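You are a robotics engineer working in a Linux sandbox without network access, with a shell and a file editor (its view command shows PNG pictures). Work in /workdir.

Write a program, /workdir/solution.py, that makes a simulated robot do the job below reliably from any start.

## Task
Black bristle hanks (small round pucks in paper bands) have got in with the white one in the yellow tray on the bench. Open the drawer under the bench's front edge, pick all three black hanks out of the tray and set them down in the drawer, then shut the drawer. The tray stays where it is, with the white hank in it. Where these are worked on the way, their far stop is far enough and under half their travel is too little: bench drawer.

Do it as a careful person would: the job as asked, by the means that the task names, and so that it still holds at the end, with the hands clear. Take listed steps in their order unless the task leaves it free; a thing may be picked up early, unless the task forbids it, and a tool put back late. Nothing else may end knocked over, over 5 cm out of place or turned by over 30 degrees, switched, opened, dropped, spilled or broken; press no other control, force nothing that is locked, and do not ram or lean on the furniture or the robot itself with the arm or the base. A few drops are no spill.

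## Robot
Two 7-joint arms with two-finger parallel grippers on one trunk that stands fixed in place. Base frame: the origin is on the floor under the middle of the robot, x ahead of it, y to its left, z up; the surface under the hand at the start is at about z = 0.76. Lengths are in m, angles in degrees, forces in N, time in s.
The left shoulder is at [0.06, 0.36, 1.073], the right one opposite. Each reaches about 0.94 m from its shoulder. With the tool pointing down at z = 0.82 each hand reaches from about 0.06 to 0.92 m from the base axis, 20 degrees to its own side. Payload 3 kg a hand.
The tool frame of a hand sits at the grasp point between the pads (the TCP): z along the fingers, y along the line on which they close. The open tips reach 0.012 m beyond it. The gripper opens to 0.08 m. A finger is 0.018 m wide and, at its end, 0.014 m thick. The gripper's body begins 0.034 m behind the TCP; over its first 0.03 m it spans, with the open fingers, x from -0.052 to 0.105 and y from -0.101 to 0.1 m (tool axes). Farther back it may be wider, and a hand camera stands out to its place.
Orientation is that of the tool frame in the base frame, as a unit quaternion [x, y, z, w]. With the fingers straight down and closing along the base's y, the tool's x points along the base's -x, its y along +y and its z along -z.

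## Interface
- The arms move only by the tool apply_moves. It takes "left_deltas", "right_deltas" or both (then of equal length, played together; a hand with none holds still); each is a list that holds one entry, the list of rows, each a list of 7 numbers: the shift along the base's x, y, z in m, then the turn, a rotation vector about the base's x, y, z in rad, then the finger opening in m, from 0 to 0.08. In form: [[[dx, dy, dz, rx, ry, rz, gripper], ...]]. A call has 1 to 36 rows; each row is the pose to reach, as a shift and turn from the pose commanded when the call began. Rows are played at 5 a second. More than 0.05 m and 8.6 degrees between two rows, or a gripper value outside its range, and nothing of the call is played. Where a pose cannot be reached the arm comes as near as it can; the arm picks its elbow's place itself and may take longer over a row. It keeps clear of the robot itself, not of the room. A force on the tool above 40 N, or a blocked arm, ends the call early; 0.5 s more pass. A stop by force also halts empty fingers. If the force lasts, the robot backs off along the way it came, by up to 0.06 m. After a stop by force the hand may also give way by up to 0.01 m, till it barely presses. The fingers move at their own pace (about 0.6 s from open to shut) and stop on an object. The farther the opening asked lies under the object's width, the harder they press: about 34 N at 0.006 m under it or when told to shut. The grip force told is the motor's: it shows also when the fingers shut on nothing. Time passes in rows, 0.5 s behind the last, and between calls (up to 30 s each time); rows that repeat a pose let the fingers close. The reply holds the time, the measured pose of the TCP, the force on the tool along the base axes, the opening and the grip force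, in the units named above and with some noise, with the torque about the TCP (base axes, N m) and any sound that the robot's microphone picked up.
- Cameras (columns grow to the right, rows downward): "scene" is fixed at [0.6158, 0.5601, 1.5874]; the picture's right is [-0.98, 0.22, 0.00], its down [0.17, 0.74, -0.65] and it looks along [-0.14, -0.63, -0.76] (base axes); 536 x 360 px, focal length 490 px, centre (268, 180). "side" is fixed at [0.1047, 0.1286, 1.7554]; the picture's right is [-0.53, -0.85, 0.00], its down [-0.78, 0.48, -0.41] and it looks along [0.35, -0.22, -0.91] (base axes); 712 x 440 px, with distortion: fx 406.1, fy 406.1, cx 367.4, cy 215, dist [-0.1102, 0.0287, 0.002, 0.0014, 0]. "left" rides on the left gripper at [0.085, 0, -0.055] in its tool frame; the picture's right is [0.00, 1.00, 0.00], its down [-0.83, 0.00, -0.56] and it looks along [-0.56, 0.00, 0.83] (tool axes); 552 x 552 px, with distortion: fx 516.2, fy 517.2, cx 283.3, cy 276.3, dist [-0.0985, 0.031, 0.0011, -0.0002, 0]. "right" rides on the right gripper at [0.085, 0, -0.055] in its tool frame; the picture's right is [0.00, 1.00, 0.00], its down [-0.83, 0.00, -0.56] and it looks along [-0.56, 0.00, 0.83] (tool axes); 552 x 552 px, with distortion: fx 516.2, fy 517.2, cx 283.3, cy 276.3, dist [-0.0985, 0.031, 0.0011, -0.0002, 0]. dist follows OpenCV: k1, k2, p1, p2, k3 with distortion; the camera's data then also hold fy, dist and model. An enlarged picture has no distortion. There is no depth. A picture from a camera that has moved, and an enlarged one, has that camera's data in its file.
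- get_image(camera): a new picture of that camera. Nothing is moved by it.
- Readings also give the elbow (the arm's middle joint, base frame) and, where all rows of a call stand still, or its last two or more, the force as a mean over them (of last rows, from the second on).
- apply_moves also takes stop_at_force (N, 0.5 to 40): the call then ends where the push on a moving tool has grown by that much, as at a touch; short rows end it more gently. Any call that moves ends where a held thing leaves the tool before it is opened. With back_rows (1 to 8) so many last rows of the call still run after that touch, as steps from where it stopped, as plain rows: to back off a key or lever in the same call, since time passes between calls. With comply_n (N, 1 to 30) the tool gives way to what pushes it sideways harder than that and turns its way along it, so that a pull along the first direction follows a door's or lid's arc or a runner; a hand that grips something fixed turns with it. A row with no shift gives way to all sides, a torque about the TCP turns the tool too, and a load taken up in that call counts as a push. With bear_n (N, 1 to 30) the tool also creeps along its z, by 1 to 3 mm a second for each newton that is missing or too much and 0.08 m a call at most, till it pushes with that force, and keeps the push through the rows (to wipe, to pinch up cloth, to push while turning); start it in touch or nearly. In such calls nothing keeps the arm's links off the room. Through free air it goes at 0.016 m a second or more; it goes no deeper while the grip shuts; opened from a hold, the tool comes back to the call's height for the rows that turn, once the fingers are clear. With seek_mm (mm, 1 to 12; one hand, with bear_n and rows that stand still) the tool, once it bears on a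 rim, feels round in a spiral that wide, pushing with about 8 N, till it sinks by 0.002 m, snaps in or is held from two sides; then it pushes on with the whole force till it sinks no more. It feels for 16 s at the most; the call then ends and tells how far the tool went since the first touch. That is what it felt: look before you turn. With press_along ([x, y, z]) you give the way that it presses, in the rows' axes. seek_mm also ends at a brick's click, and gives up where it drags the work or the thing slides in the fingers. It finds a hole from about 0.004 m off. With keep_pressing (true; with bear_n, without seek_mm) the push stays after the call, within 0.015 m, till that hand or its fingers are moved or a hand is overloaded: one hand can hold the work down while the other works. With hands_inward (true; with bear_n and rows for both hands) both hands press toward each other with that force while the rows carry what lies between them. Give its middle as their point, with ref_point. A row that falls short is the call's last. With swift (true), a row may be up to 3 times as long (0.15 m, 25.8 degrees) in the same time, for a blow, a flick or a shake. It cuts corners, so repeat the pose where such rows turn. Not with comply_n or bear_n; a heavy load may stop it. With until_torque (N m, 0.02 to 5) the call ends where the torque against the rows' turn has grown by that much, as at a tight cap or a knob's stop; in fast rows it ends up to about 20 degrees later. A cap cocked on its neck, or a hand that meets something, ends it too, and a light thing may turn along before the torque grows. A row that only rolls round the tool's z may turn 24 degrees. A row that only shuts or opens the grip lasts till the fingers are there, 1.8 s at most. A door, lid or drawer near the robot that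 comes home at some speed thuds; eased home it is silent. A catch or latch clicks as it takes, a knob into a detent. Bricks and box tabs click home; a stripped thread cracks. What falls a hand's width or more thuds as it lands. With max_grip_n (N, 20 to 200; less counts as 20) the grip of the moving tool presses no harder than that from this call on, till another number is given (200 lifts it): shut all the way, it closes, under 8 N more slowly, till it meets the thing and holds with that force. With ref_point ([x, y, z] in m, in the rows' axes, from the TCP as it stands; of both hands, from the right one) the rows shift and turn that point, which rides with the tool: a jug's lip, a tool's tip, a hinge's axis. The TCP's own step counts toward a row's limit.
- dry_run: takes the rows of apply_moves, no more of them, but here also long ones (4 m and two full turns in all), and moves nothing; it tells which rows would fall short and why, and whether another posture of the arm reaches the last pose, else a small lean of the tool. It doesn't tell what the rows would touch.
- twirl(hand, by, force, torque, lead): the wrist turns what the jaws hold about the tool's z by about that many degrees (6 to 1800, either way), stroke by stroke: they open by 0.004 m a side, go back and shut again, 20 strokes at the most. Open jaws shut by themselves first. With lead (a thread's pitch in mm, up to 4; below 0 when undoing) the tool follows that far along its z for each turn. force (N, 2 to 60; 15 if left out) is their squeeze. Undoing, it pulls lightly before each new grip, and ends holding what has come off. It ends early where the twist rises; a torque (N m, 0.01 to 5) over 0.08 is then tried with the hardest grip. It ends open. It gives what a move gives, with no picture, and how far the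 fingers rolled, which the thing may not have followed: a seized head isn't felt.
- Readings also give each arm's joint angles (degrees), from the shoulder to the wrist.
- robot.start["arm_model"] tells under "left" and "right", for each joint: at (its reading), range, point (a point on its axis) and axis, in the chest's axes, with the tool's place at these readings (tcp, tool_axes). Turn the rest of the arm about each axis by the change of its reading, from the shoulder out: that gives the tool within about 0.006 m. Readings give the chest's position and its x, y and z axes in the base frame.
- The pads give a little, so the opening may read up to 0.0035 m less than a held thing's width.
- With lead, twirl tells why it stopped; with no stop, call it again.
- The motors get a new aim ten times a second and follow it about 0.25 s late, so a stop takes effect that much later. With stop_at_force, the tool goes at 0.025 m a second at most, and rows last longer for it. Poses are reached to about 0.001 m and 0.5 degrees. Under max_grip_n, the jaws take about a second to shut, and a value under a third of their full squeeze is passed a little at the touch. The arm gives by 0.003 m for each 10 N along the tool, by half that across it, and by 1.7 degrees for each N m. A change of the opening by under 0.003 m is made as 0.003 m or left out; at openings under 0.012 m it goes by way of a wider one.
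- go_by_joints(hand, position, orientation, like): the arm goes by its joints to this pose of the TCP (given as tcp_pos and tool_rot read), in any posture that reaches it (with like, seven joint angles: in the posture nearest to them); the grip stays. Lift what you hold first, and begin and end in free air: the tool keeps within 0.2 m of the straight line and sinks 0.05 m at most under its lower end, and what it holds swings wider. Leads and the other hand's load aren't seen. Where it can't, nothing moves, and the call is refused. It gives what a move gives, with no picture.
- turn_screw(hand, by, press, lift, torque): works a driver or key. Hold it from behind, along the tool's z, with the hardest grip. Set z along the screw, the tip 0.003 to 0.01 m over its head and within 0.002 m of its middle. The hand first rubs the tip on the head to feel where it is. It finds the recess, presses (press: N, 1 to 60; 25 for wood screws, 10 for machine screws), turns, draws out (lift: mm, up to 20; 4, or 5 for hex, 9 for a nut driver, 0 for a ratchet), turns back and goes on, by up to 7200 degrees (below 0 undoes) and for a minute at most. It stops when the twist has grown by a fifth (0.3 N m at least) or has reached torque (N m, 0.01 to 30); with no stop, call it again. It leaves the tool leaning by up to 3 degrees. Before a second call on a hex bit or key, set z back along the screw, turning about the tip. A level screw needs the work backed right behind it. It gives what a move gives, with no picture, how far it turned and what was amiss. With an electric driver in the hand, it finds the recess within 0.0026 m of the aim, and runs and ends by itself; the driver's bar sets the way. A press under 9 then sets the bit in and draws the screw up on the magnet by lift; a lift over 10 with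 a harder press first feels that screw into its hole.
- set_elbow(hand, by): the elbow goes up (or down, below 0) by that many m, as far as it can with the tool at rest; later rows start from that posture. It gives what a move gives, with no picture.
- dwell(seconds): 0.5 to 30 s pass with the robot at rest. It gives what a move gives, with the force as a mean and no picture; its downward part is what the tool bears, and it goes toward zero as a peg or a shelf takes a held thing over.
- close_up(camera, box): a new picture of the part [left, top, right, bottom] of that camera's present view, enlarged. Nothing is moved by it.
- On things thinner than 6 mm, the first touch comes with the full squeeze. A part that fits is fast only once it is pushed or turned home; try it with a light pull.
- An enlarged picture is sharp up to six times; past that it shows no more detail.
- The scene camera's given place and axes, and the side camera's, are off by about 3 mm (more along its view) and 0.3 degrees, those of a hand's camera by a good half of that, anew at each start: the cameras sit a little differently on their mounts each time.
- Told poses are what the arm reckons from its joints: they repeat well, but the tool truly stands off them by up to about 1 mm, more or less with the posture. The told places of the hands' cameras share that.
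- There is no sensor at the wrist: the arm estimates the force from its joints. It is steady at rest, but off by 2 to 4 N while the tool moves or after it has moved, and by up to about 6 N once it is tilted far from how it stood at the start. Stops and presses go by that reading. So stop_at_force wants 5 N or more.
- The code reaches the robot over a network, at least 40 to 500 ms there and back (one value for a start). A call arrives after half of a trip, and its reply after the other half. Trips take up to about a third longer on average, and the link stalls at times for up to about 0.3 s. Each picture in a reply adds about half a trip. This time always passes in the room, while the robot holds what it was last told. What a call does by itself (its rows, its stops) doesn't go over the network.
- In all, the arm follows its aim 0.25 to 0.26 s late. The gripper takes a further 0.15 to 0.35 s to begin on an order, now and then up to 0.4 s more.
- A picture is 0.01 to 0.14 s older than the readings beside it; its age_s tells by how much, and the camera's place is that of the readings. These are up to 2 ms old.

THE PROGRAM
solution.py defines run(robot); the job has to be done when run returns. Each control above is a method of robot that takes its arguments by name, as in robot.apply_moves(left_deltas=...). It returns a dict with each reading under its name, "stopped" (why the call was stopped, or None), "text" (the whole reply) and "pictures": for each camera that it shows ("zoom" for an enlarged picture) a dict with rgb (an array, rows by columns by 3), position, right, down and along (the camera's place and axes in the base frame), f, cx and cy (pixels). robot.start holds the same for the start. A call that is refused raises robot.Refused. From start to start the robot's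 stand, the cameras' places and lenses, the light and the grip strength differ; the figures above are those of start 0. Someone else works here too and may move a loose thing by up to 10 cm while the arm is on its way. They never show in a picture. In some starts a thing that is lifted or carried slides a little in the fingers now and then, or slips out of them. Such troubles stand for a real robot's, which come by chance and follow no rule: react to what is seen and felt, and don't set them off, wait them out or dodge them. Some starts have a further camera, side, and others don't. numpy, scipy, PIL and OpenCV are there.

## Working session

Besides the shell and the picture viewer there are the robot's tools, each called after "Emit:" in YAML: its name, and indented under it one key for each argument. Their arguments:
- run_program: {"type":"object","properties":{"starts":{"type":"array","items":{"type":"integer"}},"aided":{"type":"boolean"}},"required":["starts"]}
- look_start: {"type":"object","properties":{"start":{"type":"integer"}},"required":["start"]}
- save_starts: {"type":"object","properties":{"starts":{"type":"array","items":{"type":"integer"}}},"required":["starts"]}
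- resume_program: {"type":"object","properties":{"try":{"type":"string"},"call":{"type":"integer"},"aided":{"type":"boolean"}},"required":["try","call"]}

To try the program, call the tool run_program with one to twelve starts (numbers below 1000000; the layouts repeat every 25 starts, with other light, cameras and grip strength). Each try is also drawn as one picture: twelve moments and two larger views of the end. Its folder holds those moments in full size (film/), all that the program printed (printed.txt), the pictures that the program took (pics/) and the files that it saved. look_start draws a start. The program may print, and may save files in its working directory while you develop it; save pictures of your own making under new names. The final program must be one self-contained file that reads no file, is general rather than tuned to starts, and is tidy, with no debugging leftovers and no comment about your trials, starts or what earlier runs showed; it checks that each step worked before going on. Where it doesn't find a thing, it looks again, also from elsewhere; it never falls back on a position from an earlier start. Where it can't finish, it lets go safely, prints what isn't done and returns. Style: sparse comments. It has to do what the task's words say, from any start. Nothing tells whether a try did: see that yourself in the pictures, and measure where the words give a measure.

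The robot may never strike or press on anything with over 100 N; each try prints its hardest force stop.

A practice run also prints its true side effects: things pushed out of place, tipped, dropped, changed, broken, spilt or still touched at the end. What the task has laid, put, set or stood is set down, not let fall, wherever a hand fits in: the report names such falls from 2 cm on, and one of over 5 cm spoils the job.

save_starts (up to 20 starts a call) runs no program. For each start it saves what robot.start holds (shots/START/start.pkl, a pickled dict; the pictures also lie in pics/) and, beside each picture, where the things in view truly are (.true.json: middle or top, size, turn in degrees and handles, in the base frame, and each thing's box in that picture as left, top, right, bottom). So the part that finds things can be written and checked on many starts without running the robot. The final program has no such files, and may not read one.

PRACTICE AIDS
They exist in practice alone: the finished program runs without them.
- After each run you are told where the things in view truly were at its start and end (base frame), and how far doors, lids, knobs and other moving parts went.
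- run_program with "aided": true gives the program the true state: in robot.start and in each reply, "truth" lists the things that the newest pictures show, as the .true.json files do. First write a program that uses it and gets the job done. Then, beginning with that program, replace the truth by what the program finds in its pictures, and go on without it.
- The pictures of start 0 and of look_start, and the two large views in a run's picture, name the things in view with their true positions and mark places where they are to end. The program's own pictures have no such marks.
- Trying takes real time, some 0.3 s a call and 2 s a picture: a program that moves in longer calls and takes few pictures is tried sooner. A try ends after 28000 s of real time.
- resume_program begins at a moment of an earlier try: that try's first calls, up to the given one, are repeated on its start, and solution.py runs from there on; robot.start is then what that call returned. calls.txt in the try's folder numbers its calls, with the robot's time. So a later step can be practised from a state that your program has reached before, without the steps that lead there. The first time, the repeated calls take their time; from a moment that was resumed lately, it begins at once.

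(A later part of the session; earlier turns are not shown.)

```bash
cd /workdir/dev; ls -la; cat build.sh; cat wrap.py; sed -n 1,460p main.py
```

```text
total 17016
drwxr-xr-x 2 agent agent    4096 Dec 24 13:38 .
drwxr-xr-x 8 agent agent    4096 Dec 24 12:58 ..
-rwxr-xr-x 1 agent agent     199 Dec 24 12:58 build.sh
-rw-r--r-- 1 agent agent    1538 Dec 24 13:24 ev.py
-rw-r--r-- 1 agent agent    1338 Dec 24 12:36 ex1.py
-rw-r--r-- 1 agent agent    2193 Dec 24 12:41 ex2.py
-rw-r--r-- 1 agent agent    3114 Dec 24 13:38 exp_drop.py
-rw-r--r-- 1 agent agent     981 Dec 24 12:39 geo.py
-rw-r--r-- 1 agent agent    1657 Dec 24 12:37 lib.py
-rw-r--r-- 1 agent agent    1008 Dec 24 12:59 load.py
-rw-r--r-- 1 agent agent 1505264 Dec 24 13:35 m.png
-rw-r--r-- 1 agent agent 2364081 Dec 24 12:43 m2.png
-rw-r--r-- 1 agent agent   39310 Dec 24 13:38 main.py
-rw-r--r-- 1 agent agent   35836 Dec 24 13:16 main_v1.py
-rw-r--r-- 1 agent agent   35706 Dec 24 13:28 main_v2.py
-rw-r--r-- 1 agent agent     572 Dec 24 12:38 mont.py
-rw-r--r-- 1 agent agent     973 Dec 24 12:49 part_head.py
-rw-r--r-- 1 agent agent    7600 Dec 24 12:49 part_vision.py
-rw-r--r-- 1 agent agent     599 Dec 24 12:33 sheet.py
-rw-r--r-- 1 agent agent 2458260 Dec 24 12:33 sheet_left_0.png
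-rw-r--r-- 1 agent agent 3634758 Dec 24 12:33 sheet_scene_0.png
-rw-r--r-- 1 agent agent 3628921 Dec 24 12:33 sheet_scene_12.png
-rw-r--r-- 1 agent agent 3604120 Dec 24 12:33 sheet_side_0.png
-rw-r--r-- 1 agent agent     607 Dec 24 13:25 st.py
-rw-r--r-- 1 agent agent     356 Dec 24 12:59 t.py
-rw-r--r-- 1 agent agent    9851 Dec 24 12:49 t.txt
-rw-r--r-- 1 agent agent     273 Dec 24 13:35 t1.py
-rw-r--r-- 1 agent agent     963 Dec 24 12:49 t_hank.py
-rw-r--r-- 1 agent agent    1678 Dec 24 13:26 t_place.py
-rw-r--r-- 1 agent agent    2646 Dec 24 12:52 t_plan.py
-rw-r--r-- 1 agent agent    2050 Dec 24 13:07 wrap.py
#!/bin/bash
cd /workdir
if [ "$1" = final ]; then grep -v '#DEV$' dev/main.py > solution.py; else cat dev/main.py dev/wrap.py > solution.py; fi
python3 -m py_compile solution.py && wc -l solution.py


import pickle as _pickle, time as _time
_run = run
class _Spy:
    def __init__(s, robot):
        s._r = robot; s.start = robot.start; s.Refused = robot.Refused; s.last = robot.start; s.log = []; s.prev = {}; s.n = 0
    def __getattr__(s, name):
        f = getattr(s._r, name)
        def call(**kw):
            r = f(**kw); s.n += 1
            if 't' in r: s.last = r
            if name == 'apply_moves':
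                h = 'left' if 'left_deltas' in kw else 'right'
                o = {k: v for k, v in kw.items() if 'deltas' not in k}
                print(f"[{s.n}] t={r['t']} {h[0]} n={len(kw[h+'_deltas'][0])} {o} p={r[h+'_tcp_pos']} F={r[h+'_wrist_force']} w={r[h+'_width']} g={r[h+'_grip_force']} q={[int(x) for x in r[h+'_joint angles']]}", 'STOP '+str(r['stopped']) if r['stopped'] else '', *[f'{k}: {v}' for k, v in r.items() if 'sound' in k or 'short' in k or 'hear' in k])
            if name == 'get_image':
                h = kw['camera']
                print(f"[{s.n}] image {h} #{len(s.log)}")
                if h in ('left', 'right'):
                    p = dict(r['pictures'][h]); p['rgb'] = cv2.imencode('.png', p['rgb'])[1]
                    s.log.append(dict(pic=p, hand=h, tcp=s.last[h+'_tcp_pos'], rot=s.last[h+'_tool_rot'], width=s.last[h+'_width'], truth=r.get('truth')))
                if r.get('truth'):
                    cur = sorted((t['name'][:5], *t['centre'], t.get('tilt')) for t in r['truth'] if 'hank' in t['name'] or t['name'] == 'bench drawer')
                    new = [c for c in cur if c not in s.prev]
                    s.prev = set(cur) | set(s.prev)
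                    if new: print('      truth', new)
            return r
        return call
_log = open('log.txt', 'w'); _print = print
def print(*a):
    _print(*a, file=_log, flush=True)
    if not str(a[0]).startswith(('[', ' ')): _print(*a)
def run(robot):
    spy = _Spy(robot)
    try:
        _run(spy)
    finally:
        _pickle.dump(spy.log, open('views.pkl', 'wb'))
        print('cpu', round(_time.process_time(), 1))
"""Open the bench drawer, move the black hanks from the yellow tray into it, and shut it."""
from contextlib import suppress
from dataclasses import dataclass, replace

import cv2
import numpy as np
from scipy.spatial.transform import Rotation

WANTED = 3
BENCH_Z = 0.76
TRAVEL_Z = BENCH_Z + 0.13
HANK_R, HANK_TOP_R, HANK_H = 0.0275, 0.026, 0.028
TRAY_FLOOR, TRAY_RIM, TRAY_WALL = BENCH_Z + 0.004, BENCH_Z + 0.045, 0.003
CARRY_Z = TRAY_RIM + 0.015 + HANK_H

# The drawer's build, measured from the middle of its handle bar.
PANEL_OUTSIDE, BOX_INSIDE, BOX_HALF_WIDTH = 0.033, 0.064, 0.196
PANEL_TOP, BOX_TOP, BOX_FLOOR, BENCH_TOP = 0.049, 0.043, -0.032, 0.08
HALF_OUT, FULL_OUT = 0.13, 0.248

ARM_REACH, WRIST_BACK, WRIST_OUT = 0.719, 0.207, 0.088
ELBOW_UP = [30, 15, 5, 115, 5, 70, 30]
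PAD_MIDDLE = 0.003
WIDE, RELEASE_GAP, HANK_GAP, BAR_GAP = 0.08, 0.07, 0.066, 0.028
UP = np.array([0.0, 0.0, 1.0])
POINTING_DOWN = np.diag([-1.0, 1.0, -1.0])


class Trouble(Exception):
    """A step did not work."""


class Slip(Trouble):
    """The carried hank has left the fingers."""


# ---------------------------------------------------------------- geometry

def attitude(yaw, tilt=0.0, lean=0.0):
    """Tool axes: fingers down, leant about the tool's x, tilted camera-down, then yawed."""
    angles = np.stack(np.broadcast_arrays(yaw, np.negative(tilt), lean), -1)
    return Rotation.from_euler("ZYX", angles, degrees=True).as_matrix() @ POINTING_DOWN


def heading(yaw):
    return Rotation.from_euler("z", yaw, degrees=True).as_matrix()


def gap(a, b):
    return float(np.linalg.norm(np.subtract(a[:2], b[:2])))


def lattice(xs, ys, zs):
    return np.array([(x, y, z) for x in xs for y in ys for z in zs], float)


def finger_points(opening, side):
    """Points on one finger, in the tool frame."""
    back = np.arange(-0.012, 0.035, 0.003)
    thick = np.interp(back, [-0.012, 0.006, 0.022], [0.0155, 0.017, 0.027])
    wide = np.interp(back, [0.006, 0.022], [0.009, 0.0105])
    return np.vstack([lattice((-w, w), (side * opening / 2, side * (opening / 2 + t)), (-b,))
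                      for b, t, w in zip(back, thick, wide)])


def hand_points(opening):
    """Points on the fingers, body, camera and wrist, in the tool frame."""
    across = np.arange(-0.021, 0.022, 0.006)
    camera = ((0.04, 0.083), (0.06, 0.075), (0.072, 0.066), (0.082, 0.056), (0.093, 0.049), (0.11, 0.06), (0.108, 0.078))
    return np.vstack([finger_points(opening, -1), finger_points(opening, 1),
                      lattice((-0.02, 0.02), np.arange(-0.102, 0.103, 0.006), (-0.034,)),
                      lattice((-0.02, -0.007, 0.007, 0.02), (-0.102, 0.102), (-0.034, -0.06, -0.09)),
                      lattice((-0.053,), across, (-0.044, -0.065, -0.085)),
                      lattice((-0.045, 0.045), (-0.09, -0.045, 0, 0.045, 0.09), (-0.108,)),
                      *(lattice((x,), across, (-back,)) for x, back in camera)])


@dataclass
class Block:
    """An upright obstacle: a rectangle, grown by a radius, that reaches up to `top`."""
    centre: np.ndarray
    top: float
    half: tuple = (0.0, 0.0)
    yaw: float = 0.0
    radius: float = 0.0

    def distance(self, points):
        c, s = heading(self.yaw)[:2, 0].tolist()
        x, y = points[..., 0] - float(self.centre[0]), points[..., 1] - float(self.centre[1])
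        u, v = np.abs(c * x + s * y) - float(self.half[0]), np.abs(c * y - s * x) - float(self.half[1])
        return beyond(beyond(u, v) - self.radius, points[..., 2] - float(self.top))


def beyond(a, b):
    """Signed distance to the corner region where both a and b are negative."""
    return np.hypot(np.maximum(a, 0), np.maximum(b, 0)) + np.minimum(np.maximum(a, b), 0)


def clearance(shape, tcps, rots, blocks):
    """The least distance between a shape on the tool and the blocks, for each of several poses."""
    points = (tcps[:, None] + shape @ rots.transpose(0, 2, 1)).astype(np.float32)
    return np.min([block.distance(points).min(1) for block in blocks], 0)


@dataclass
class Hank:
    top: np.ndarray
    contrast: float

    @property
    def black(self):
        return self.contrast < -0.08

    def block(self):
        return Block(self.top, self.top[2], radius=HANK_R)


@dataclass
class Tray:
    centre: np.ndarray
    half: np.ndarray
    yaw: float

    def holds(self, point):
        return bool(np.all(np.abs((point - self.centre) @ heading(self.yaw))[:2] < self.half))

    def blocks(self):
        (x, y), axes, thin = self.half, heading(self.yaw), TRAY_WALL / 2
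        return [Block(self.centre + side * axes @ offset, TRAY_RIM, half, self.yaw) for side in (-1, 1)
                for offset, half in (((x - thin, 0, 0), (thin, y)), ((0, y - thin, 0), (x, thin)))]


@dataclass
class Drawer:
    home: np.ndarray
    yaw: float
    edge: float
    out: float = 0.0

    def at(self, x=0.0, y=0.0, z=0.0):
        """A point given from the bar's middle, with x into the bench."""
        return self.home + heading(self.yaw) @ (x - self.out, y, z)

    @property
    def floor(self):
        return self.home[2] + BOX_FLOOR

    @property
    def bare(self):
        """How far behind the bar the bench's edge lies."""
        return self.edge + self.out

    def holds(self, point):
        x, y, _ = (point - self.at()) @ heading(self.yaw)
        return BOX_INSIDE < x < self.bare + 0.05 and abs(y) < BOX_HALF_WIDTH

    def blocks(self):
        z = self.home[2]
        return [Block(self.at(self.bare + 0.3), BENCH_Z, (0.3, 0.6), self.yaw),
                Block(self.at(PANEL_OUTSIDE + 0.008), z + PANEL_TOP, (0.008, 0.23), self.yaw),
                Block(self.at(BOX_INSIDE - 0.01), z + BOX_TOP, (0.01, 0.21), self.yaw),
                *(Block(self.at(0.3, side * (BOX_HALF_WIDTH + 0.01)), z + BOX_TOP, (0.25, 0.01), self.yaw)
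                  for side in (-1, 1))]


# ---------------------------------------------------------------- seeing

class View:
    """One picture of a hand's camera, with the fingers masked out."""

    def __init__(self, picture, tcp, rot, opening, shift):
        self.rgb = np.asarray(picture["rgb"], np.float32)
        self.eye = np.array(picture["position"], float) + rot[:, :2] @ shift
        self.axes = np.array([picture[k] for k in ("right", "down", "along")], float)
        self.focal = np.array([picture["f"], picture.get("fy", picture["f"])], float)
        self.centre = np.array([picture["cx"], picture["cy"]], float)
        self.dist = np.array(picture.get("dist", np.zeros(5)), float)
        fingers = np.zeros(self.rgb.shape[:2], np.uint8)
        for side in (-1, 1):
            outline = self.project(tcp + finger_points(opening, side) @ rot.T)
            cv2.fillConvexPoly(fingers, cv2.convexHull(outline.astype(np.int32)), 1)
        self.clear = 1 - cv2.dilate(fingers, np.ones((45, 45), np.uint8))

    def project(self, points):
        local = (points - self.eye) @ self.axes.T
        depth = np.maximum(local[..., 2], 0.01)
        x, y = local[..., 0] / depth, local[..., 1] / depth
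        k1, k2, p1, p2, k3 = self.dist
        r2 = x * x + y * y
        gain = 1 + r2 * (k1 + r2 * (k2 + r2 * k3))
        u = x * gain + 2 * p1 * x * y + p2 * (r2 + 2 * x * x)
        v = y * gain + 2 * p2 * x * y + p1 * (r2 + 2 * y * y)
        return np.clip(np.stack([u, v], -1) * self.focal + self.centre, -9999, 9999)

    def sample(self, points):
        """Colours at a 2-D array of points in space, and which of them are in sight."""
        pixels = self.project(points).astype(np.float32)
        colours = cv2.remap(self.rgb, pixels, None, cv2.INTER_LINEAR, borderMode=cv2.BORDER_REPLICATE)
        return colours, cv2.remap(self.clear, pixels, None, cv2.INTER_NEAREST) > 0

    def at_height(self, point, z):
        """The point of the same line of sight at another height."""
        return self.eye + (point - self.eye) * (z - self.eye[2]) / (point[2] - self.eye[2])


def patch(centre, half_x, half_y, z, yaw=0.0):
    """A level grid of points 1 mm apart; rows run along its x, columns along its y."""
    x, y = np.meshgrid(np.arange(-half_x, half_x, 0.001), np.arange(-half_y, half_y, 0.001), indexing="ij")
    return np.stack([x, y, np.zeros_like(x)], -1) @ heading(yaw).T + (centre[0], centre[1], z)


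def tones(rgb):
    """Brightness, redness and yellowness on a log scale; shade hardly changes the last two."""
    r, g, b = np.moveaxis(np.log(rgb + 12), -1, 0)
    return np.stack([(r + g + b) / 3, 2 * (r - g), r + g - 2 * b], -1)


def blur(image, sigma):
    return cv2.GaussianBlur(image, (0, 0), sigma)


def shrink(mask, size):
    return cv2.erode(mask.astype(np.uint8), np.ones((size, size), np.uint8)) > 0


def robust_fit(terms, values, fit, scales):
    for scale in scales:
        weight = 1 / (1 + ((terms @ fit - values) / scale) ** 2)
        fit = np.linalg.lstsq(terms * weight[:, None], values * weight, rcond=None)[0]
    return fit


def ring_scores(tone, seen):
    """How much of a hank-sized ring round each point runs along an edge."""
    gx, gy = (cv2.Sobel(blur(tone, 1.0), cv2.CV_32F, *order, scale=1 / 8) for order in ((0, 1), (1, 0)))
    edges = ((gx + 1j * gy) ** 2).sum(-1)
    edges *= shrink(seen, 5) / (np.abs(edges) + 0.025 ** 2)
    x, y = np.mgrid[-32:33, -32:33]
    ring = np.exp(-0.5 * ((np.hypot(x, y) - 1000 * HANK_TOP_R) / 1.2) ** 2)
    ring = ring / ring.sum() * np.exp(2j * np.arctan2(y, x))
    return sum(cv2.filter2D(part(edges).astype(np.float32), -1, part(ring), borderType=cv2.BORDER_CONSTANT)
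               for part in (np.real, np.imag))


def fit_hank(view, top):
    """The hank whose plain, round, colourless top lies about `top`, if there is one."""
    angles = np.linspace(0, 2 * np.pi, 72, endpoint=False)
    spokes = np.stack([np.cos(angles), np.sin(angles), 0 * angles], -1)
    radii = np.arange(0.004, 0.06, 0.00025)
    for _ in range(2):
        rgb, seen = view.sample(top + spokes[:, None] * radii[:, None])
        inner = seen & (radii < 0.018)
        if inner.sum() < 0.6 * len(angles) * (radii < 0.018).sum():
            return None
        tone = cv2.GaussianBlur(tones(rgb), (5, 1), 1.2)
        face = np.median(tone[inner], 0)
        off = np.linalg.norm(tone - face, axis=-1)
        grain = np.percentile(off[inner], 80)
        outside = (off > max(0.17, 2 * grain)) & (radii > 0.019) & (radii < 0.04)
        first = outside.argmax(1)
        usable = outside.any(1) & seen[np.arange(len(angles)), first + 4]
        if usable.sum() < 36:
            return None
        terms, reach = np.c_[spokes[usable, :2], np.ones(usable.sum())], radii[first[usable]]
        fit = robust_fit(terms, reach, (0, 0, np.median(reach)), (0.003, 0.002, 0.001, 0.0007, 0.0005))
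        top = top + (fit[0], fit[1], 0)
    on_circle = (np.abs(terms @ fit - reach) < 0.0012).sum()
    if on_circle < 36 or grain > 0.15 or abs(face[2]) > 0.55 or not 0.022 < fit[2] < 0.031:
        return None
    ground = np.percentile(np.log(rgb[seen & (radii > 0.031)].max(-1) + 12), 70)
    hank = Hank(top, face[0] - ground)
    hank.info = (fit[2] * 1000, on_circle, grain, *face, face[0] - ground)  #DEV
    return hank


def find_hanks(view, centre, half, floor):
    """Hanks that stand on a surface of the given height, within a square patch."""
    points = patch(centre, half, half, floor + HANK_H)
    rgb, seen = view.sample(points)
    score = ring_scores(tones(rgb), seen)
    peaks = np.argwhere((score > 0.25) & (score == cv2.dilate(score, np.ones((15, 15), np.uint8))))
    hanks = []
    for i, j in sorted(peaks, key=lambda p: -score[p[0], p[1]])[:30]:
        hank = fit_hank(view, points[i, j])
        if hank and all(gap(hank.top, other.top) > 0.03 for other in hanks):
            hanks.append(hank)
    return hanks


def find_tray(view, centre):
    """The tray stands where its yellow outline covers both the bench's level and the rim's."""
    footprint = True
    for z in (BENCH_Z, TRAY_RIM):
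        points = patch(centre, 0.3, 0.35, z)
        rgb, seen = view.sample(points)
        r, g, b = np.moveaxis(blur(rgb, 0.7) + 4, -1, 0)
        yellowness = (np.minimum(r, g) - b) / np.maximum(r, g) * seen * (r > 45)
        core = (yellowness > 0.29) & (g > 0.62 * r) & (r > 0.95 * g)
        count, labels, stats, _ = cv2.connectedComponentsWithStats(core.astype(np.uint8))
        if count < 2 or stats[1:, cv2.CC_STAT_AREA].max() < 2500:
            return None, False
        near = ~shrink(labels != 1 + stats[1:, cv2.CC_STAT_AREA].argmax(), 7)
        outline = np.argwhere(near & (yellowness > 0.24))[:, ::-1].astype(np.int32)
        hull = cv2.fillConvexPoly(np.zeros(seen.shape, np.uint8), cv2.convexHull(outline), 1)
        footprint = footprint & (hull > 0)
    if footprint.sum() < 1000:
        return None, False
    (x, y), size, angle = cv2.minAreaRect(points[footprint][:, :2].astype(np.float32))
    if angle > 45:
        size, angle = size[::-1], angle - 90
    return Tray(np.array([x, y, BENCH_Z]), np.array(size) / 2, angle), bool(seen[near].all() and min(size) > 0.15)


def find_edge(view, centre, half):
    """The bench's front edge as a point and a yaw: the long straight step from dark to bright."""
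    points = patch(centre, half, 0.25, BENCH_Z)
    rgb, seen = view.sample(points)
    rise = cv2.Sobel(cv2.GaussianBlur(rgb.mean(-1), (9, 5), 0), cv2.CV_32F, 0, 1, scale=1 / 8) * shrink(seen, 9)
    crest = (rise > 3) & (rise == cv2.dilate(rise, np.ones((7, 1), np.uint8)))
    if crest.sum() < 150:
        return None
    x, y, weight = *(points[crest] - centre)[:, :2].T, rise[crest]
    bins, slopes = np.arange(-0.4, 0.4, 0.002), np.linspace(-0.4, 0.4, 161)
    votes = np.array([np.convolve(np.histogram(x - s * y, bins, weights=weight)[0], (1, 1), "same") for s in slopes])
    i, j = np.unravel_index(votes.argmax(), votes.shape)
    close = np.abs(x - slopes[i] * y - bins[j]) < 0.003
    if close.sum() < 150:
        return None
    offset, slope = robust_fit(np.c_[np.ones(close.sum()), y[close]], x[close], (bins[j], slopes[i]), (0.002, 0.001))
    return np.array([centre[0] + offset, centre[1], BENCH_Z]), -np.degrees(np.arctan(slope))


def find_bar(view, centre, yaw, half):
    """The middle of the handle's bar on the level of `centre`: a short, thin, bright ridge."""
    points = patch(centre, half + 0.01, 0.35, centre[2], yaw)
    rgb, seen = view.sample(points)
    light = blur(tones(rgb)[..., 0], 1.0)
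    ridge = (light - np.maximum(np.roll(light, 9, 0), np.roll(light, -9, 0))) * shrink(seen, 21)
    ridge[:10] = ridge[-10:] = 0
    runs_on = np.maximum(cv2.blur(ridge, (25, 1)), 0)
    score = cv2.erode(ridge, np.ones((1, 71), np.uint8)) - np.roll(runs_on, 100, 1) - np.roll(runs_on, -100, 1)
    i, j = np.unravel_index(score.argmax(), score.shape)
    if score[i, j] < 0.2:
        return None
    breaks = np.flatnonzero(ridge[i] < 0.3 * score[i, j])
    left, right = breaks[breaks < j].max(), breaks[breaks > j].min()
    if not 75 < right - left < 170 or not seen[i, max(left - 12, 0):right + 12].all():
        return None
    j = (left + right) // 2
    profile = light[i - 10:i + 11, j - 30:j + 31].mean(1)
    floor = max(profile[:10].min(), profile[11:].min())
    solid = np.clip((profile - floor) / (0.5 * (profile.max() - floor)), 0, 1)
    return points[i, j] + heading(yaw)[:, 0] * 0.001 * np.average(np.arange(-10, 11), weights=solid)


def find_drawer(view, centre, half):
    """The shut drawer, by its handle just before the bench's edge."""
    edge = find_edge(view, centre, half)
    if edge is None:
        return None
    point, yaw = edge
    inward = heading(yaw)[:, 0]
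    bar = find_bar(view, point - 0.04 * inward - BENCH_TOP * UP, yaw, 0.04)
    return None if bar is None else Drawer(bar, yaw, (point - bar) @ inward)


def find_clutter(view, drawer):
    """Whatever hides the drawer's wooden floor, as blocks."""
    middle, half = (BOX_INSIDE + drawer.bare) / 2, (drawer.bare - BOX_INSIDE) / 2
    points = patch(drawer.at(middle), half, BOX_HALF_WIDTH, drawer.floor + HANK_H / 2, drawer.yaw)
    rgb, seen = view.sample(points)
    tone = blur(tones(rgb), 1.5)
    wood = np.median(tone[seen], 0)
    other = seen & ((tone[..., 2] < 0.55 * wood[2]) | (tone[..., 0] < wood[0] - 1.0))
    count, labels, stats, _ = cv2.connectedComponentsWithStats(other.astype(np.uint8))
    blocks = []
    for label in 1 + np.flatnonzero(stats[1:, cv2.CC_STAT_AREA] > 120):
        centre, size, angle = cv2.minAreaRect(points[labels == label][:, :2].astype(np.float32))
        corner = min(size) / 3
        blocks.append(Block(np.array(centre), drawer.floor + HANK_H, np.array(size) / 2 - corner, angle, corner))
    return blocks


def nearest(hanks, point, within):
    return min((h for h in hanks if gap(h.top, point) < within), key=lambda h: gap(h.top, point), default=None)


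# ---------------------------------------------------------------- moving

class Arm:
    """One arm. Its attitudes are (yaw, tilt, lean) in degrees."""

    def __init__(self, robot, name):
        self.robot, self.name = robot, name
        self.side = 1 if name == "left" else -1
        self.reply = robot.start
        self.opening = min(self.width, WIDE)
        self.shoulder = np.add(robot.start["arm_model"][name]["point"][1], robot.start["chest position"])
        self.camera_shift = None

    @property
    def tcp(self):
        return np.array(self.reply[self.name + "_tcp_pos"], float)

    @property
    def rot(self):
        return Rotation.from_quat(self.reply[self.name + "_tool_rot"]).as_matrix()

    @property
    def width(self):
        return self.reply[self.name + "_width"]

    @property
    def holding(self):
        return self.width > 0.02 and self.reply[self.name + "_grip_force"] > 5

    @property
    def angles(self):
        """The present attitude, its yaw unwrapped to the range of the last joint."""
        yaw, pitch, lean = Rotation.from_matrix(self.rot @ POINTING_DOWN).as_euler("ZYX", degrees=True)
        return np.array([-self.side * ((115 - self.side * yaw) % 360 - 115), -pitch, lean])

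    def yaws(self, step):
        return -self.side * np.arange(-70.0, 201.0, step)

    def spare_reach(self, tcps, rots):
        axis = rots[..., 2]
        to_shoulder = self.shoulder - tcps + WRIST_BACK * axis
        along = (to_shoulder * axis).sum(-1)
        across = np.linalg.norm(to_shoulder - along[..., None] * axis, axis=-1)
        return ARM_REACH - np.hypot(along, across - WRIST_OUT)

    def play(self, poses, **options):
        back = self.rot.T
        rows = [[*(tcp - self.tcp).tolist(), *Rotation.from_matrix(rot @ back).as_rotvec().tolist(), self.opening]
                for tcp, rot in poses]
        try:
            self.reply = self.robot.apply_moves(**{self.name + "_deltas": [rows]}, **options)
        except self.robot.Refused as refusal:
            raise Trouble(f"a move was refused: {refusal}") from None
        return self.reply["stopped"]

    def push(self, target, angles=None, speed=0.15, **options):
        """Go straight toward a pose, easing in and out; tells what stopped the hand, if anything."""
        start, first = self.tcp, self.angles
        shift, turn = target - start, np.zeros(3) if angles is None else np.subtract(angles, first)
        length = max(np.linalg.norm(shift) / (0.2 * speed), np.abs(turn).sum() / 7.5)
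        count = int(np.ceil(length)) + 2
        steps = np.minimum(np.minimum(np.arange(count), np.arange(count)[::-1]) + 1, 3)
        poses = [(start + s * shift, attitude(*(first + s * turn))) for s in np.cumsum(steps) / steps.sum()]
        poses.append(poses[-1])
        for k in range(0, len(poses), 36):
            stopped = self.play(poses[k:k + 36], **options)
            if stopped:
                return stopped
        return None

    def move(self, target, angles=None, exact=True, **options):
        """As push, but nothing may stop the hand, and it has to arrive."""
        stopped = self.push(target, angles, **options)
```

```bash
cd /workdir/dev; sed -n 460,920p main.py
```

```text
        stopped = self.push(target, angles, **options)
        if stopped:
            raise Trouble(stopped)
        turned = 0 if angles is None else Rotation.from_matrix(self.rot.T @ attitude(*angles)).magnitude()
        if exact and (np.linalg.norm(self.tcp - target) > 0.005 or turned > np.radians(3)):
            raise Trouble(f"the {self.name} hand fell short of {np.round(target, 3)}")

    def rise(self, z=TRAVEL_Z):
        if self.tcp[2] < z - 0.005:
            self.move(np.append(self.tcp[:2], z), speed=0.12)

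    def travel(self, target, angles, opening, exact=True):
        """Go to a free pose by way of a height that clears everything on the bench."""
        self.rise()
        self.opening = opening
        self.move(np.append(target[:2], max(target[2], TRAVEL_Z)), angles, exact, speed=0.2)
        if target[2] < TRAVEL_Z:
            self.move(target, angles)

    def raise_elbow(self):
        """Turning the hand far can swing the elbow out, toward postures that block low reaches."""
        if abs(self.reply[self.name + "_joint angles"][2]) > 35 and self.tcp[2] > TRAVEL_Z + 0.05:
            with suppress(self.robot.Refused):
                self.reply = self.robot.go_by_joints(hand=self.name, position=self.tcp.tolist(), like=ELBOW_UP,
                                                     orientation=self.reply[self.name + "_tool_rot"])
            print("   elbow", self.reply[self.name + "_joint angles"], self.tcp)  #DEV

    def set_fingers(self, opening, **options):
        self.opening = opening
        self.play([(self.tcp, self.rot)] * 3, **options)
        return self.width

    def park(self):
        self.travel(np.array([0.40, 0.42 * self.side, BENCH_Z + 0.28]), (0, 0, 0), WIDE, exact=False)

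    def look(self):
        picture = self.robot.get_image(camera=self.name)["pictures"][self.name]
        shift = np.zeros(2) if self.camera_shift is None else self.camera_shift
        return View(picture, self.tcp, self.rot, self.width, shift)

    def look_from(self, eye, yaw=0.0, tilt=0.0):
        """A picture with the camera at the given place, or as near as it comes."""
        self.travel(eye - attitude(yaw, tilt) @ (0.085, 0, -0.055), (yaw, tilt, 0), WIDE, exact=False)
        self.raise_elbow()
        return self.look()


# ---------------------------------------------------------------- planning

@dataclass
class Grasp:
    arm: Arm
    top: np.ndarray
    yaw: float
    tilt: float
    depth: float
    room: float = 0.0
    merit: float = 0.0

    @property
    def angles(self):
        return self.yaw, self.tilt, 0

    @property
    def tcp(self):
        """Where the TCP is when the pads' middle lies `depth` under the hank's top."""
        return self.top - self.depth * UP - PAD_MIDDLE * attitude(*self.angles)[:, 2]


def likeness(arm, tops, yaws, failed):
    """How many of the failed poses each of these resembles."""
    return sum((np.linalg.norm(tops - pose.top, axis=-1) < 0.025) * (np.abs(yaws - pose.yaw) < 25)
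               for pose in failed if pose.arm is arm)


def plan_grasp(arm, hank, blocks, failed):
    """The reachable grasp that keeps the hand farthest from the blocks, or None."""
    options = lattice(arm.yaws(5), np.arange(-32, 33, 4), (0.011, 0.008, 0.005))
    rots = attitude(*options.T[:2])
    tcps = hank.top - options[:, 2:] * UP - PAD_MIDDLE * rots[..., 2]
    keep = arm.spare_reach(tcps, rots) > 0.008
    if not keep.any():
        return None
    yaw, tilt, depth = options[keep].T
    room = clearance(hand_points(HANK_GAP), tcps[keep], rots[keep], blocks)
    merit = np.minimum(room, 0.008) + 0.25 * depth - 1e-4 * np.abs(tilt) - 8e-6 * np.abs(yaw)
    merit = merit - 0.004 * likeness(arm, hank.top, yaw, failed)
    best = merit.argmax()
    return Grasp(arm, hank.top, yaw[best], tilt[best], depth[best], room[best], merit[best])


def plan_set_down(grasp, drawer, clutter, failed):
    """The same hold at a roomy place in the drawer, toward a side so that the middle stays free."""
    x, y, yaw = lattice(np.arange(BOX_INSIDE + 0.04, drawer.bare - 0.035, 0.01), np.arange(-0.15, 0.151, 0.015),
                        grasp.arm.yaws(15)).T
    tops = drawer.at(z=BOX_FLOOR + HANK_H) + np.c_[x, y, 0 * x] @ heading(drawer.yaw).T
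    rots = attitude(yaw, grasp.tilt)
    tcps = tops - grasp.depth * UP - PAD_MIDDLE * rots[..., 2]
    blocks = drawer.blocks() + clutter
    room = np.minimum(clearance(hand_points(RELEASE_GAP)[::3], tcps, rots, blocks),
                      np.min([block.distance(tops - HANK_H * UP) for block in blocks], 0) - HANK_R)
    merit = np.minimum(room, 0.012) + 0.03 * np.abs(y) - 0.02 * x - 2e-5 * np.abs(yaw)
    best = (merit - 0.006 * likeness(grasp.arm, tops, yaw, failed) - (room < 0.003)).argmax()
    print("   set-down", np.round(tops[best], 3), yaw[best], "room", round(room[best], 4))  #DEV
    if room[best] < 0.003:
        raise Trouble("there is no room for a hank in the drawer")
    return replace(grasp, top=tops[best], yaw=yaw[best])


# ---------------------------------------------------------------- the job

class Job:
    def __init__(self, robot):
        self.robot = robot
        self.arms = [Arm(robot, "right"), Arm(robot, "left")]
        self.tray = None
        self.drawer = None
        self.stored = 0
        self.failed = []

    def use(self, arm):
        if arm is not self.arm:
            self.arm.park()
            self.arm = arm
        if arm.camera_shift is None:
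            self.calibrate()

    def survey(self):
        """Find the tray, whole in the picture, and the hanks in and near it."""
        guess = self.tray.centre if self.tray else np.array([0.75, 0.0, BENCH_Z])
        elsewhere = [guess + (dx, dy, 0) for dx, dy in ((-0.1, 0), (-0.1, -0.2), (-0.1, 0.2), (-0.2, 0))]
        for attempt in range(7):
            view = self.arm.look_from(guess + (-0.19, 0, 0.33 + 0.015 * attempt))
            tray, whole = find_tray(view, guess)
            if whole:
                self.tray = tray
                return self.hanks_on_bench(view, tray.centre, 0.28)
            if tray is None and not elsewhere:
                break
            guess = tray.centre if tray else elsewhere.pop(0)
        raise Trouble("the yellow tray was not found")

    def hanks_on_bench(self, view, centre, half):
        hanks = find_hanks(view, centre, half, TRAY_FLOOR)
        for hank in hanks:
            if not self.tray.holds(hank.top):
                hank.top = view.at_height(hank.top, BENCH_Z + HANK_H)
        return hanks

    def calibrate(self):
        """A camera's mount error turns with the hand, so opposite looks at one hank reveal it."""
        arm = self.arm
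        arm.camera_shift = np.zeros(2)
        for _ in range(3):
            hank = nearest(self.survey(), arm.shoulder, 1.0)
            if hank is None:
                continue
            looks = []
            for yaw in (40, -140, 40):
                arm.move(hank.top + 0.07 * UP, (yaw * arm.side, 0, 0), exact=False, speed=0.2)
                seen = nearest(find_hanks(arm.look(), hank.top, 0.07, TRAY_FLOOR), hank.top, 0.015)
                if seen is None:
                    break
                looks.append((seen.top[:2], arm.rot[:2, :2]))
            if len(looks) == 3 and gap(looks[0][0], looks[2][0]) < 0.0015:
                (a, rot_a), (b, rot_b), _ = looks
                arm.camera_shift = np.linalg.solve(rot_a - rot_b, b - a)
                print("   camera shift", arm.name, np.round(arm.camera_shift * 1000, 1))  #DEV
                return

    def locate_drawer(self):
        """Find the bench's edge and the handle before it, then measure both from right above."""
        for back, aside in ((0.2, 0), (0.3, 0), (0.2, -0.2), (0.2, 0.2), (0.1, 0)):
            guess = self.tray.centre + (-back, aside, 0)
            rough = find_drawer(self.arm.look_from(guess + 0.34 * UP, tilt=-28), guess, 0.15)
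            if rough:
                view = self.arm.look_from(rough.at(0.01, 0, 0.31), rough.yaw, -28)
                self.drawer = find_drawer(view, rough.home, 0.08)
                print("   drawer", rough, self.drawer)  #DEV
                if self.drawer and gap(self.drawer.home, rough.home) < 0.01:
                    return
        raise Trouble("the drawer's handle was not found")

    def see_drawer(self):
        """Measure how far out the drawer is; gives the picture, which shows its inside."""
        drawer = self.drawer
        for ahead, aside, height in ((0.0, 0.0, 0.42), (-0.04, 0.04, 0.44), (0.04, -0.04, 0.38)):
            eye = drawer.at(min(0.4 * drawer.out + ahead, drawer.bare), aside, height)
            view = self.arm.look_from(eye, drawer.yaw, -24)
            inward = heading(drawer.yaw)[:, 0]
            bar = find_bar(view, drawer.home - 0.125 * inward, drawer.yaw, 0.14)
            if bar is not None and abs((bar - drawer.home) @ heading(drawer.yaw)[:, 1]) < 0.02:
                drawer.out = (drawer.home - bar) @ inward
                print("   drawer out", round(drawer.out, 4))  #DEV
                return view
        raise Trouble("the drawer's handle is out of sight")

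    def slide_by_handle(self, out):
        """Grip the bar slantwise, clear of the bench's edge, and slide the drawer to `out`."""
        arm, drawer = self.arm, self.drawer
        angles = (drawer.yaw - 90 * arm.side, 0, 52 * arm.side)
        axis, inward = attitude(*angles)[:, 2], heading(drawer.yaw)[:, 0]
        hold = drawer.at() - PAD_MIDDLE * axis
        arm.travel(hold - 0.028 * axis + 0.03 * UP, angles, BAR_GAP)
        try:
            arm.move(hold - 0.028 * axis, stop_at_force=12)
            arm.move(hold, stop_at_force=10)
            if not 0.005 < arm.set_fingers(0.0, max_grip_n=20, comply_n=6) < 0.016:
                raise Trouble("the fingers missed the handle")
            start = arm.tcp
            arm.push(start + (drawer.out - max(out, 0.008)) * inward, stop_at_force=25)
            if out == 0:
                arm.push(arm.tcp + 0.014 * inward, speed=0.003, stop_at_force=10)
            drawer.out -= (arm.tcp - start) @ inward
        finally:
            arm.set_fingers(BAR_GAP)
            arm.push(arm.tcp - 0.028 * axis, speed=0.06)
            arm.rise()

    def slide_by_front(self, out):
        """Slide the drawer with shut fingertips on its front; the bar is too near the robot out here."""
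        arm, drawer = self.arm, self.drawer
        pulling, inward = out > drawer.out, heading(drawer.yaw)[:, 0]
        face, side = (BOX_INSIDE, 1) if pulling else (PANEL_OUTSIDE, -1)
        touch = drawer.at(face + side * 0.009, 0, BOX_TOP - 0.008)
        off = side * 0.012 * inward
        arm.travel(touch + off + 0.04 * UP, (drawer.yaw if pulling else drawer.yaw - 180 * arm.side, 0, 0), 0.0)
        try:
            arm.move(touch + off, stop_at_force=10)
            arm.push(touch + (drawer.out - out) * inward, stop_at_force=25)
            drawer.out -= (arm.tcp - touch) @ inward
            arm.push(arm.tcp + off, speed=0.05)
        finally:
            arm.rise()

    def open_drawer(self):
        for _ in range(5):
            if self.drawer.out > FULL_OUT - 0.025:
                return
            try:
                if self.drawer.out < HALF_OUT - 0.02:
                    self.slide_by_handle(HALF_OUT)
                else:
                    self.slide_by_front(FULL_OUT)
            except Trouble as trouble:
                print("Opening the drawer:", trouble)
            self.see_drawer()
        if self.drawer.out < FULL_OUT - 0.05:
            raise Trouble("the drawer did not open far enough")

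    def shut_drawer(self):
        self.see_drawer()
        for _ in range(5):
            try:
                if self.drawer.out > HALF_OUT + 0.008:
                    self.slide_by_front(HALF_OUT - 0.01)
                else:
                    self.slide_by_handle(0)
            except Trouble as trouble:
                print("Shutting the drawer:", trouble)
            self.see_drawer()
            if self.drawer.out < 0.003:
                return
        raise Trouble("the drawer did not shut")

    def take_stock(self):
        """Count the black hanks in the drawer; gives everything that lies in there as blocks."""
        drawer = self.drawer
        view = self.see_drawer()
        if drawer.out < FULL_OUT - 0.035:
            self.open_drawer()
            view = self.see_drawer()
        hanks = [h for h in find_hanks(view, drawer.at(0.17), 0.22, drawer.floor) if drawer.holds(h.top)]
        self.stored = sum(h.black for h in hanks)
        clutter = find_clutter(view, drawer)
        print("   in drawer", [(np.round(h.top[:2], 3).tolist(), bool(h.black), np.round(h.info, 2).tolist()) for h in hanks], [(np.round(b.centre, 3).tolist(), np.round(b.half + b.radius, 3).tolist()) for b in clutter])  #DEV
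        return [h.block() for h in hanks] + clutter

    def search(self):
        """The hanks in and near the tray; looks farther afield while a black one is missing."""
        hanks = self.survey()
        for dx, dy in ((-0.1, 0), (0.03, 0), (-0.05, -0.25), (-0.05, 0.2)):
            if self.stored >= WANTED or any(h.black for h in hanks):
                break
            spot = self.tray.centre + (dx, dy, 0)
            seen = self.hanks_on_bench(self.arm.look_from(spot + (-0.12, 0, 0.36), tilt=-12), spot, 0.3)
            hanks += [h for h in seen if nearest(hanks, h.top, 0.03) is None]
        print("   tray", self.tray, [(np.round(h.top[:2], 4).tolist(), bool(h.black), np.round(h.info, 2).tolist()) for h in hanks])  #DEV
        return hanks

    def choose_grasp(self, hanks):
        """How to take the next black hank: the nearest first, and with the arm at work if that will do."""
        options = []
        for arm in sorted(self.arms, key=lambda a: a is not self.arm):
            for hank in sorted((h for h in hanks if h.black), key=lambda h: h.top[0]):
                blocks = self.tray.blocks() + [h.block() for h in hanks if h is not hank]
                blocks.append(Block(hank.top, hank.top[2] - HANK_H - 0.005, (0.3, 0.3)))
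                grasp = plan_grasp(arm, hank, blocks, self.failed)
                if grasp and grasp.room > 0.003:
                    return grasp
                if grasp:
                    options.append(grasp)
        if not options:
            raise Trouble("no black hank is within reach")
        return max(options, key=lambda grasp: grasp.merit + 0.002 * (grasp.arm is self.arm))

    def pick(self, grasp, hanks):
        """Take hold of the hank if a close look finds things as planned."""
        arm = self.arm
        arm.travel(grasp.tcp + 0.07 * UP, grasp.angles, HANK_GAP)
        close = self.hanks_on_bench(arm.look(), grasp.top, 0.12)
        seen = nearest(close, grasp.top, 0.008)
        print("   close", [(np.round(h.top[:2], 4).tolist(), bool(h.black), np.round(h.info, 2).tolist()) for h in close])  #DEV
        if seen is None or seen.contrast > 0.2 or any(nearest(hanks, h.top, 0.01) is None for h in close):
            raise Trouble("the hanks are no longer as they were seen")
        grasp.top = seen.top
        arm.move(grasp.tcp + 0.045 * UP, grasp.angles)
        arm.move(grasp.tcp, grasp.angles, stop_at_force=9)
        if not 0.046 < arm.set_fingers(0.0, max_grip_n=35) < 0.06:
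            raise Trouble("the fingers did not close on a hank")

    def carry(self, target, angles, **options):
        stopped = self.arm.push(target, angles, **options)
        if not self.arm.holding:
            raise Slip("the hank slipped out of the fingers")
        if stopped or np.linalg.norm(self.arm.tcp - target) > 0.005:
            raise Trouble(stopped or "the hand fell short")

    def set_down(self, place):
        """Carry the hank over the tray's rim to its place, lower it until it bears, and only then let go."""
        arm, level = self.arm, CARRY_Z - place.top[2] + place.tcp[2]
        self.carry(np.append(arm.tcp[:2], level), None, speed=0.08)
        self.carry(np.append(place.tcp[:2], level), place.angles)
        self.carry(place.tcp + 0.055 * UP, place.angles, speed=0.1)
        self.carry(place.tcp + 0.016 * UP, place.angles, stop_at_force=10)
        touched = arm.push(place.tcp - 0.016 * UP, place.angles, speed=0.008, stop_at_force=6)
        print("   touch at", np.round(arm.tcp - place.tcp, 4))  #DEV
        if not touched:
            raise Trouble("the hank met no floor")
        self.release()

    def release(self):
        self.arm.set_fingers(RELEASE_GAP)
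        self.arm.move(self.arm.tcp + 0.035 * UP, speed=0.06)

    def move_hank(self, grasp, place, hanks):
        """One try at one hank; where it can't be set down, it goes back to where it stood."""
        doing = grasp
        try:
            self.pick(grasp, hanks)
            doing = place
            self.set_down(place)
        except Trouble as trouble:
            print("Moving a hank:", trouble)
            if not isinstance(trouble, Slip):
                self.failed.append(doing)
            if doing is place and self.arm.holding:
                with suppress(Slip):
                    self.set_down(grasp)
            elif self.arm.width < 0.06:
                self.arm.set_fingers(HANK_GAP)

    def move_hanks(self):
        for _ in range(5 * WANTED):
            clutter = self.take_stock()
            hanks = self.search()
            if not any(h.black for h in hanks):
                break
            grasp = self.choose_grasp(hanks)
            print("   grasp", grasp.arm.name, grasp.yaw, grasp.tilt, grasp.depth, "room", grasp.room)  #DEV
            if grasp.arm is self.arm:
                self.move_hank(grasp, plan_set_down(grasp, self.drawer, clutter, self.failed), hanks)
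            else:
                self.use(grasp.arm)
        if self.stored < WANTED:
            raise Trouble(f"only {self.stored} of {WANTED} are seen in the drawer")
        if not any(self.tray.holds(h.top) and not h.black for h in hanks):
            print("The white hank is not seen in the tray.")

    def get_ready(self):
        """Take the arm that is nearer to the black hanks, and find the drawer with it."""
        self.arms[1].park()
        spots = [h.top for h in self.survey() if h.black] or [self.tray.centre]
        self.use(min(self.arms, key=lambda arm: max(gap(spot, arm.shoulder) for spot in spots)))
        self.locate_drawer()

    def withdraw(self):
        """Leave nothing in the fingers and the hand clear of everything."""
        if self.arm.holding:
            self.arm.push(self.arm.tcp - 0.2 * UP, stop_at_force=6)
            self.release()
        self.arm.park()


def attempt(step, what):
    try:
        step()
    except Trouble as trouble:
        print(f"Not done: {what}: {trouble}.")
        return False
    return True


def run(robot):
    job = Job(robot)
    if not attempt(job.get_ready, "anything of the job"):
        attempt(job.withdraw, "clearing the hand")
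        return
    if not attempt(job.open_drawer, "opening the drawer and moving the black hanks") or \
            not attempt(job.move_hanks, "moving all black hanks into the drawer"):
        attempt(job.withdraw, "clearing the hand")
    attempt(job.shut_drawer, "shutting the drawer")
    attempt(job.withdraw, "clearing the hand")
```

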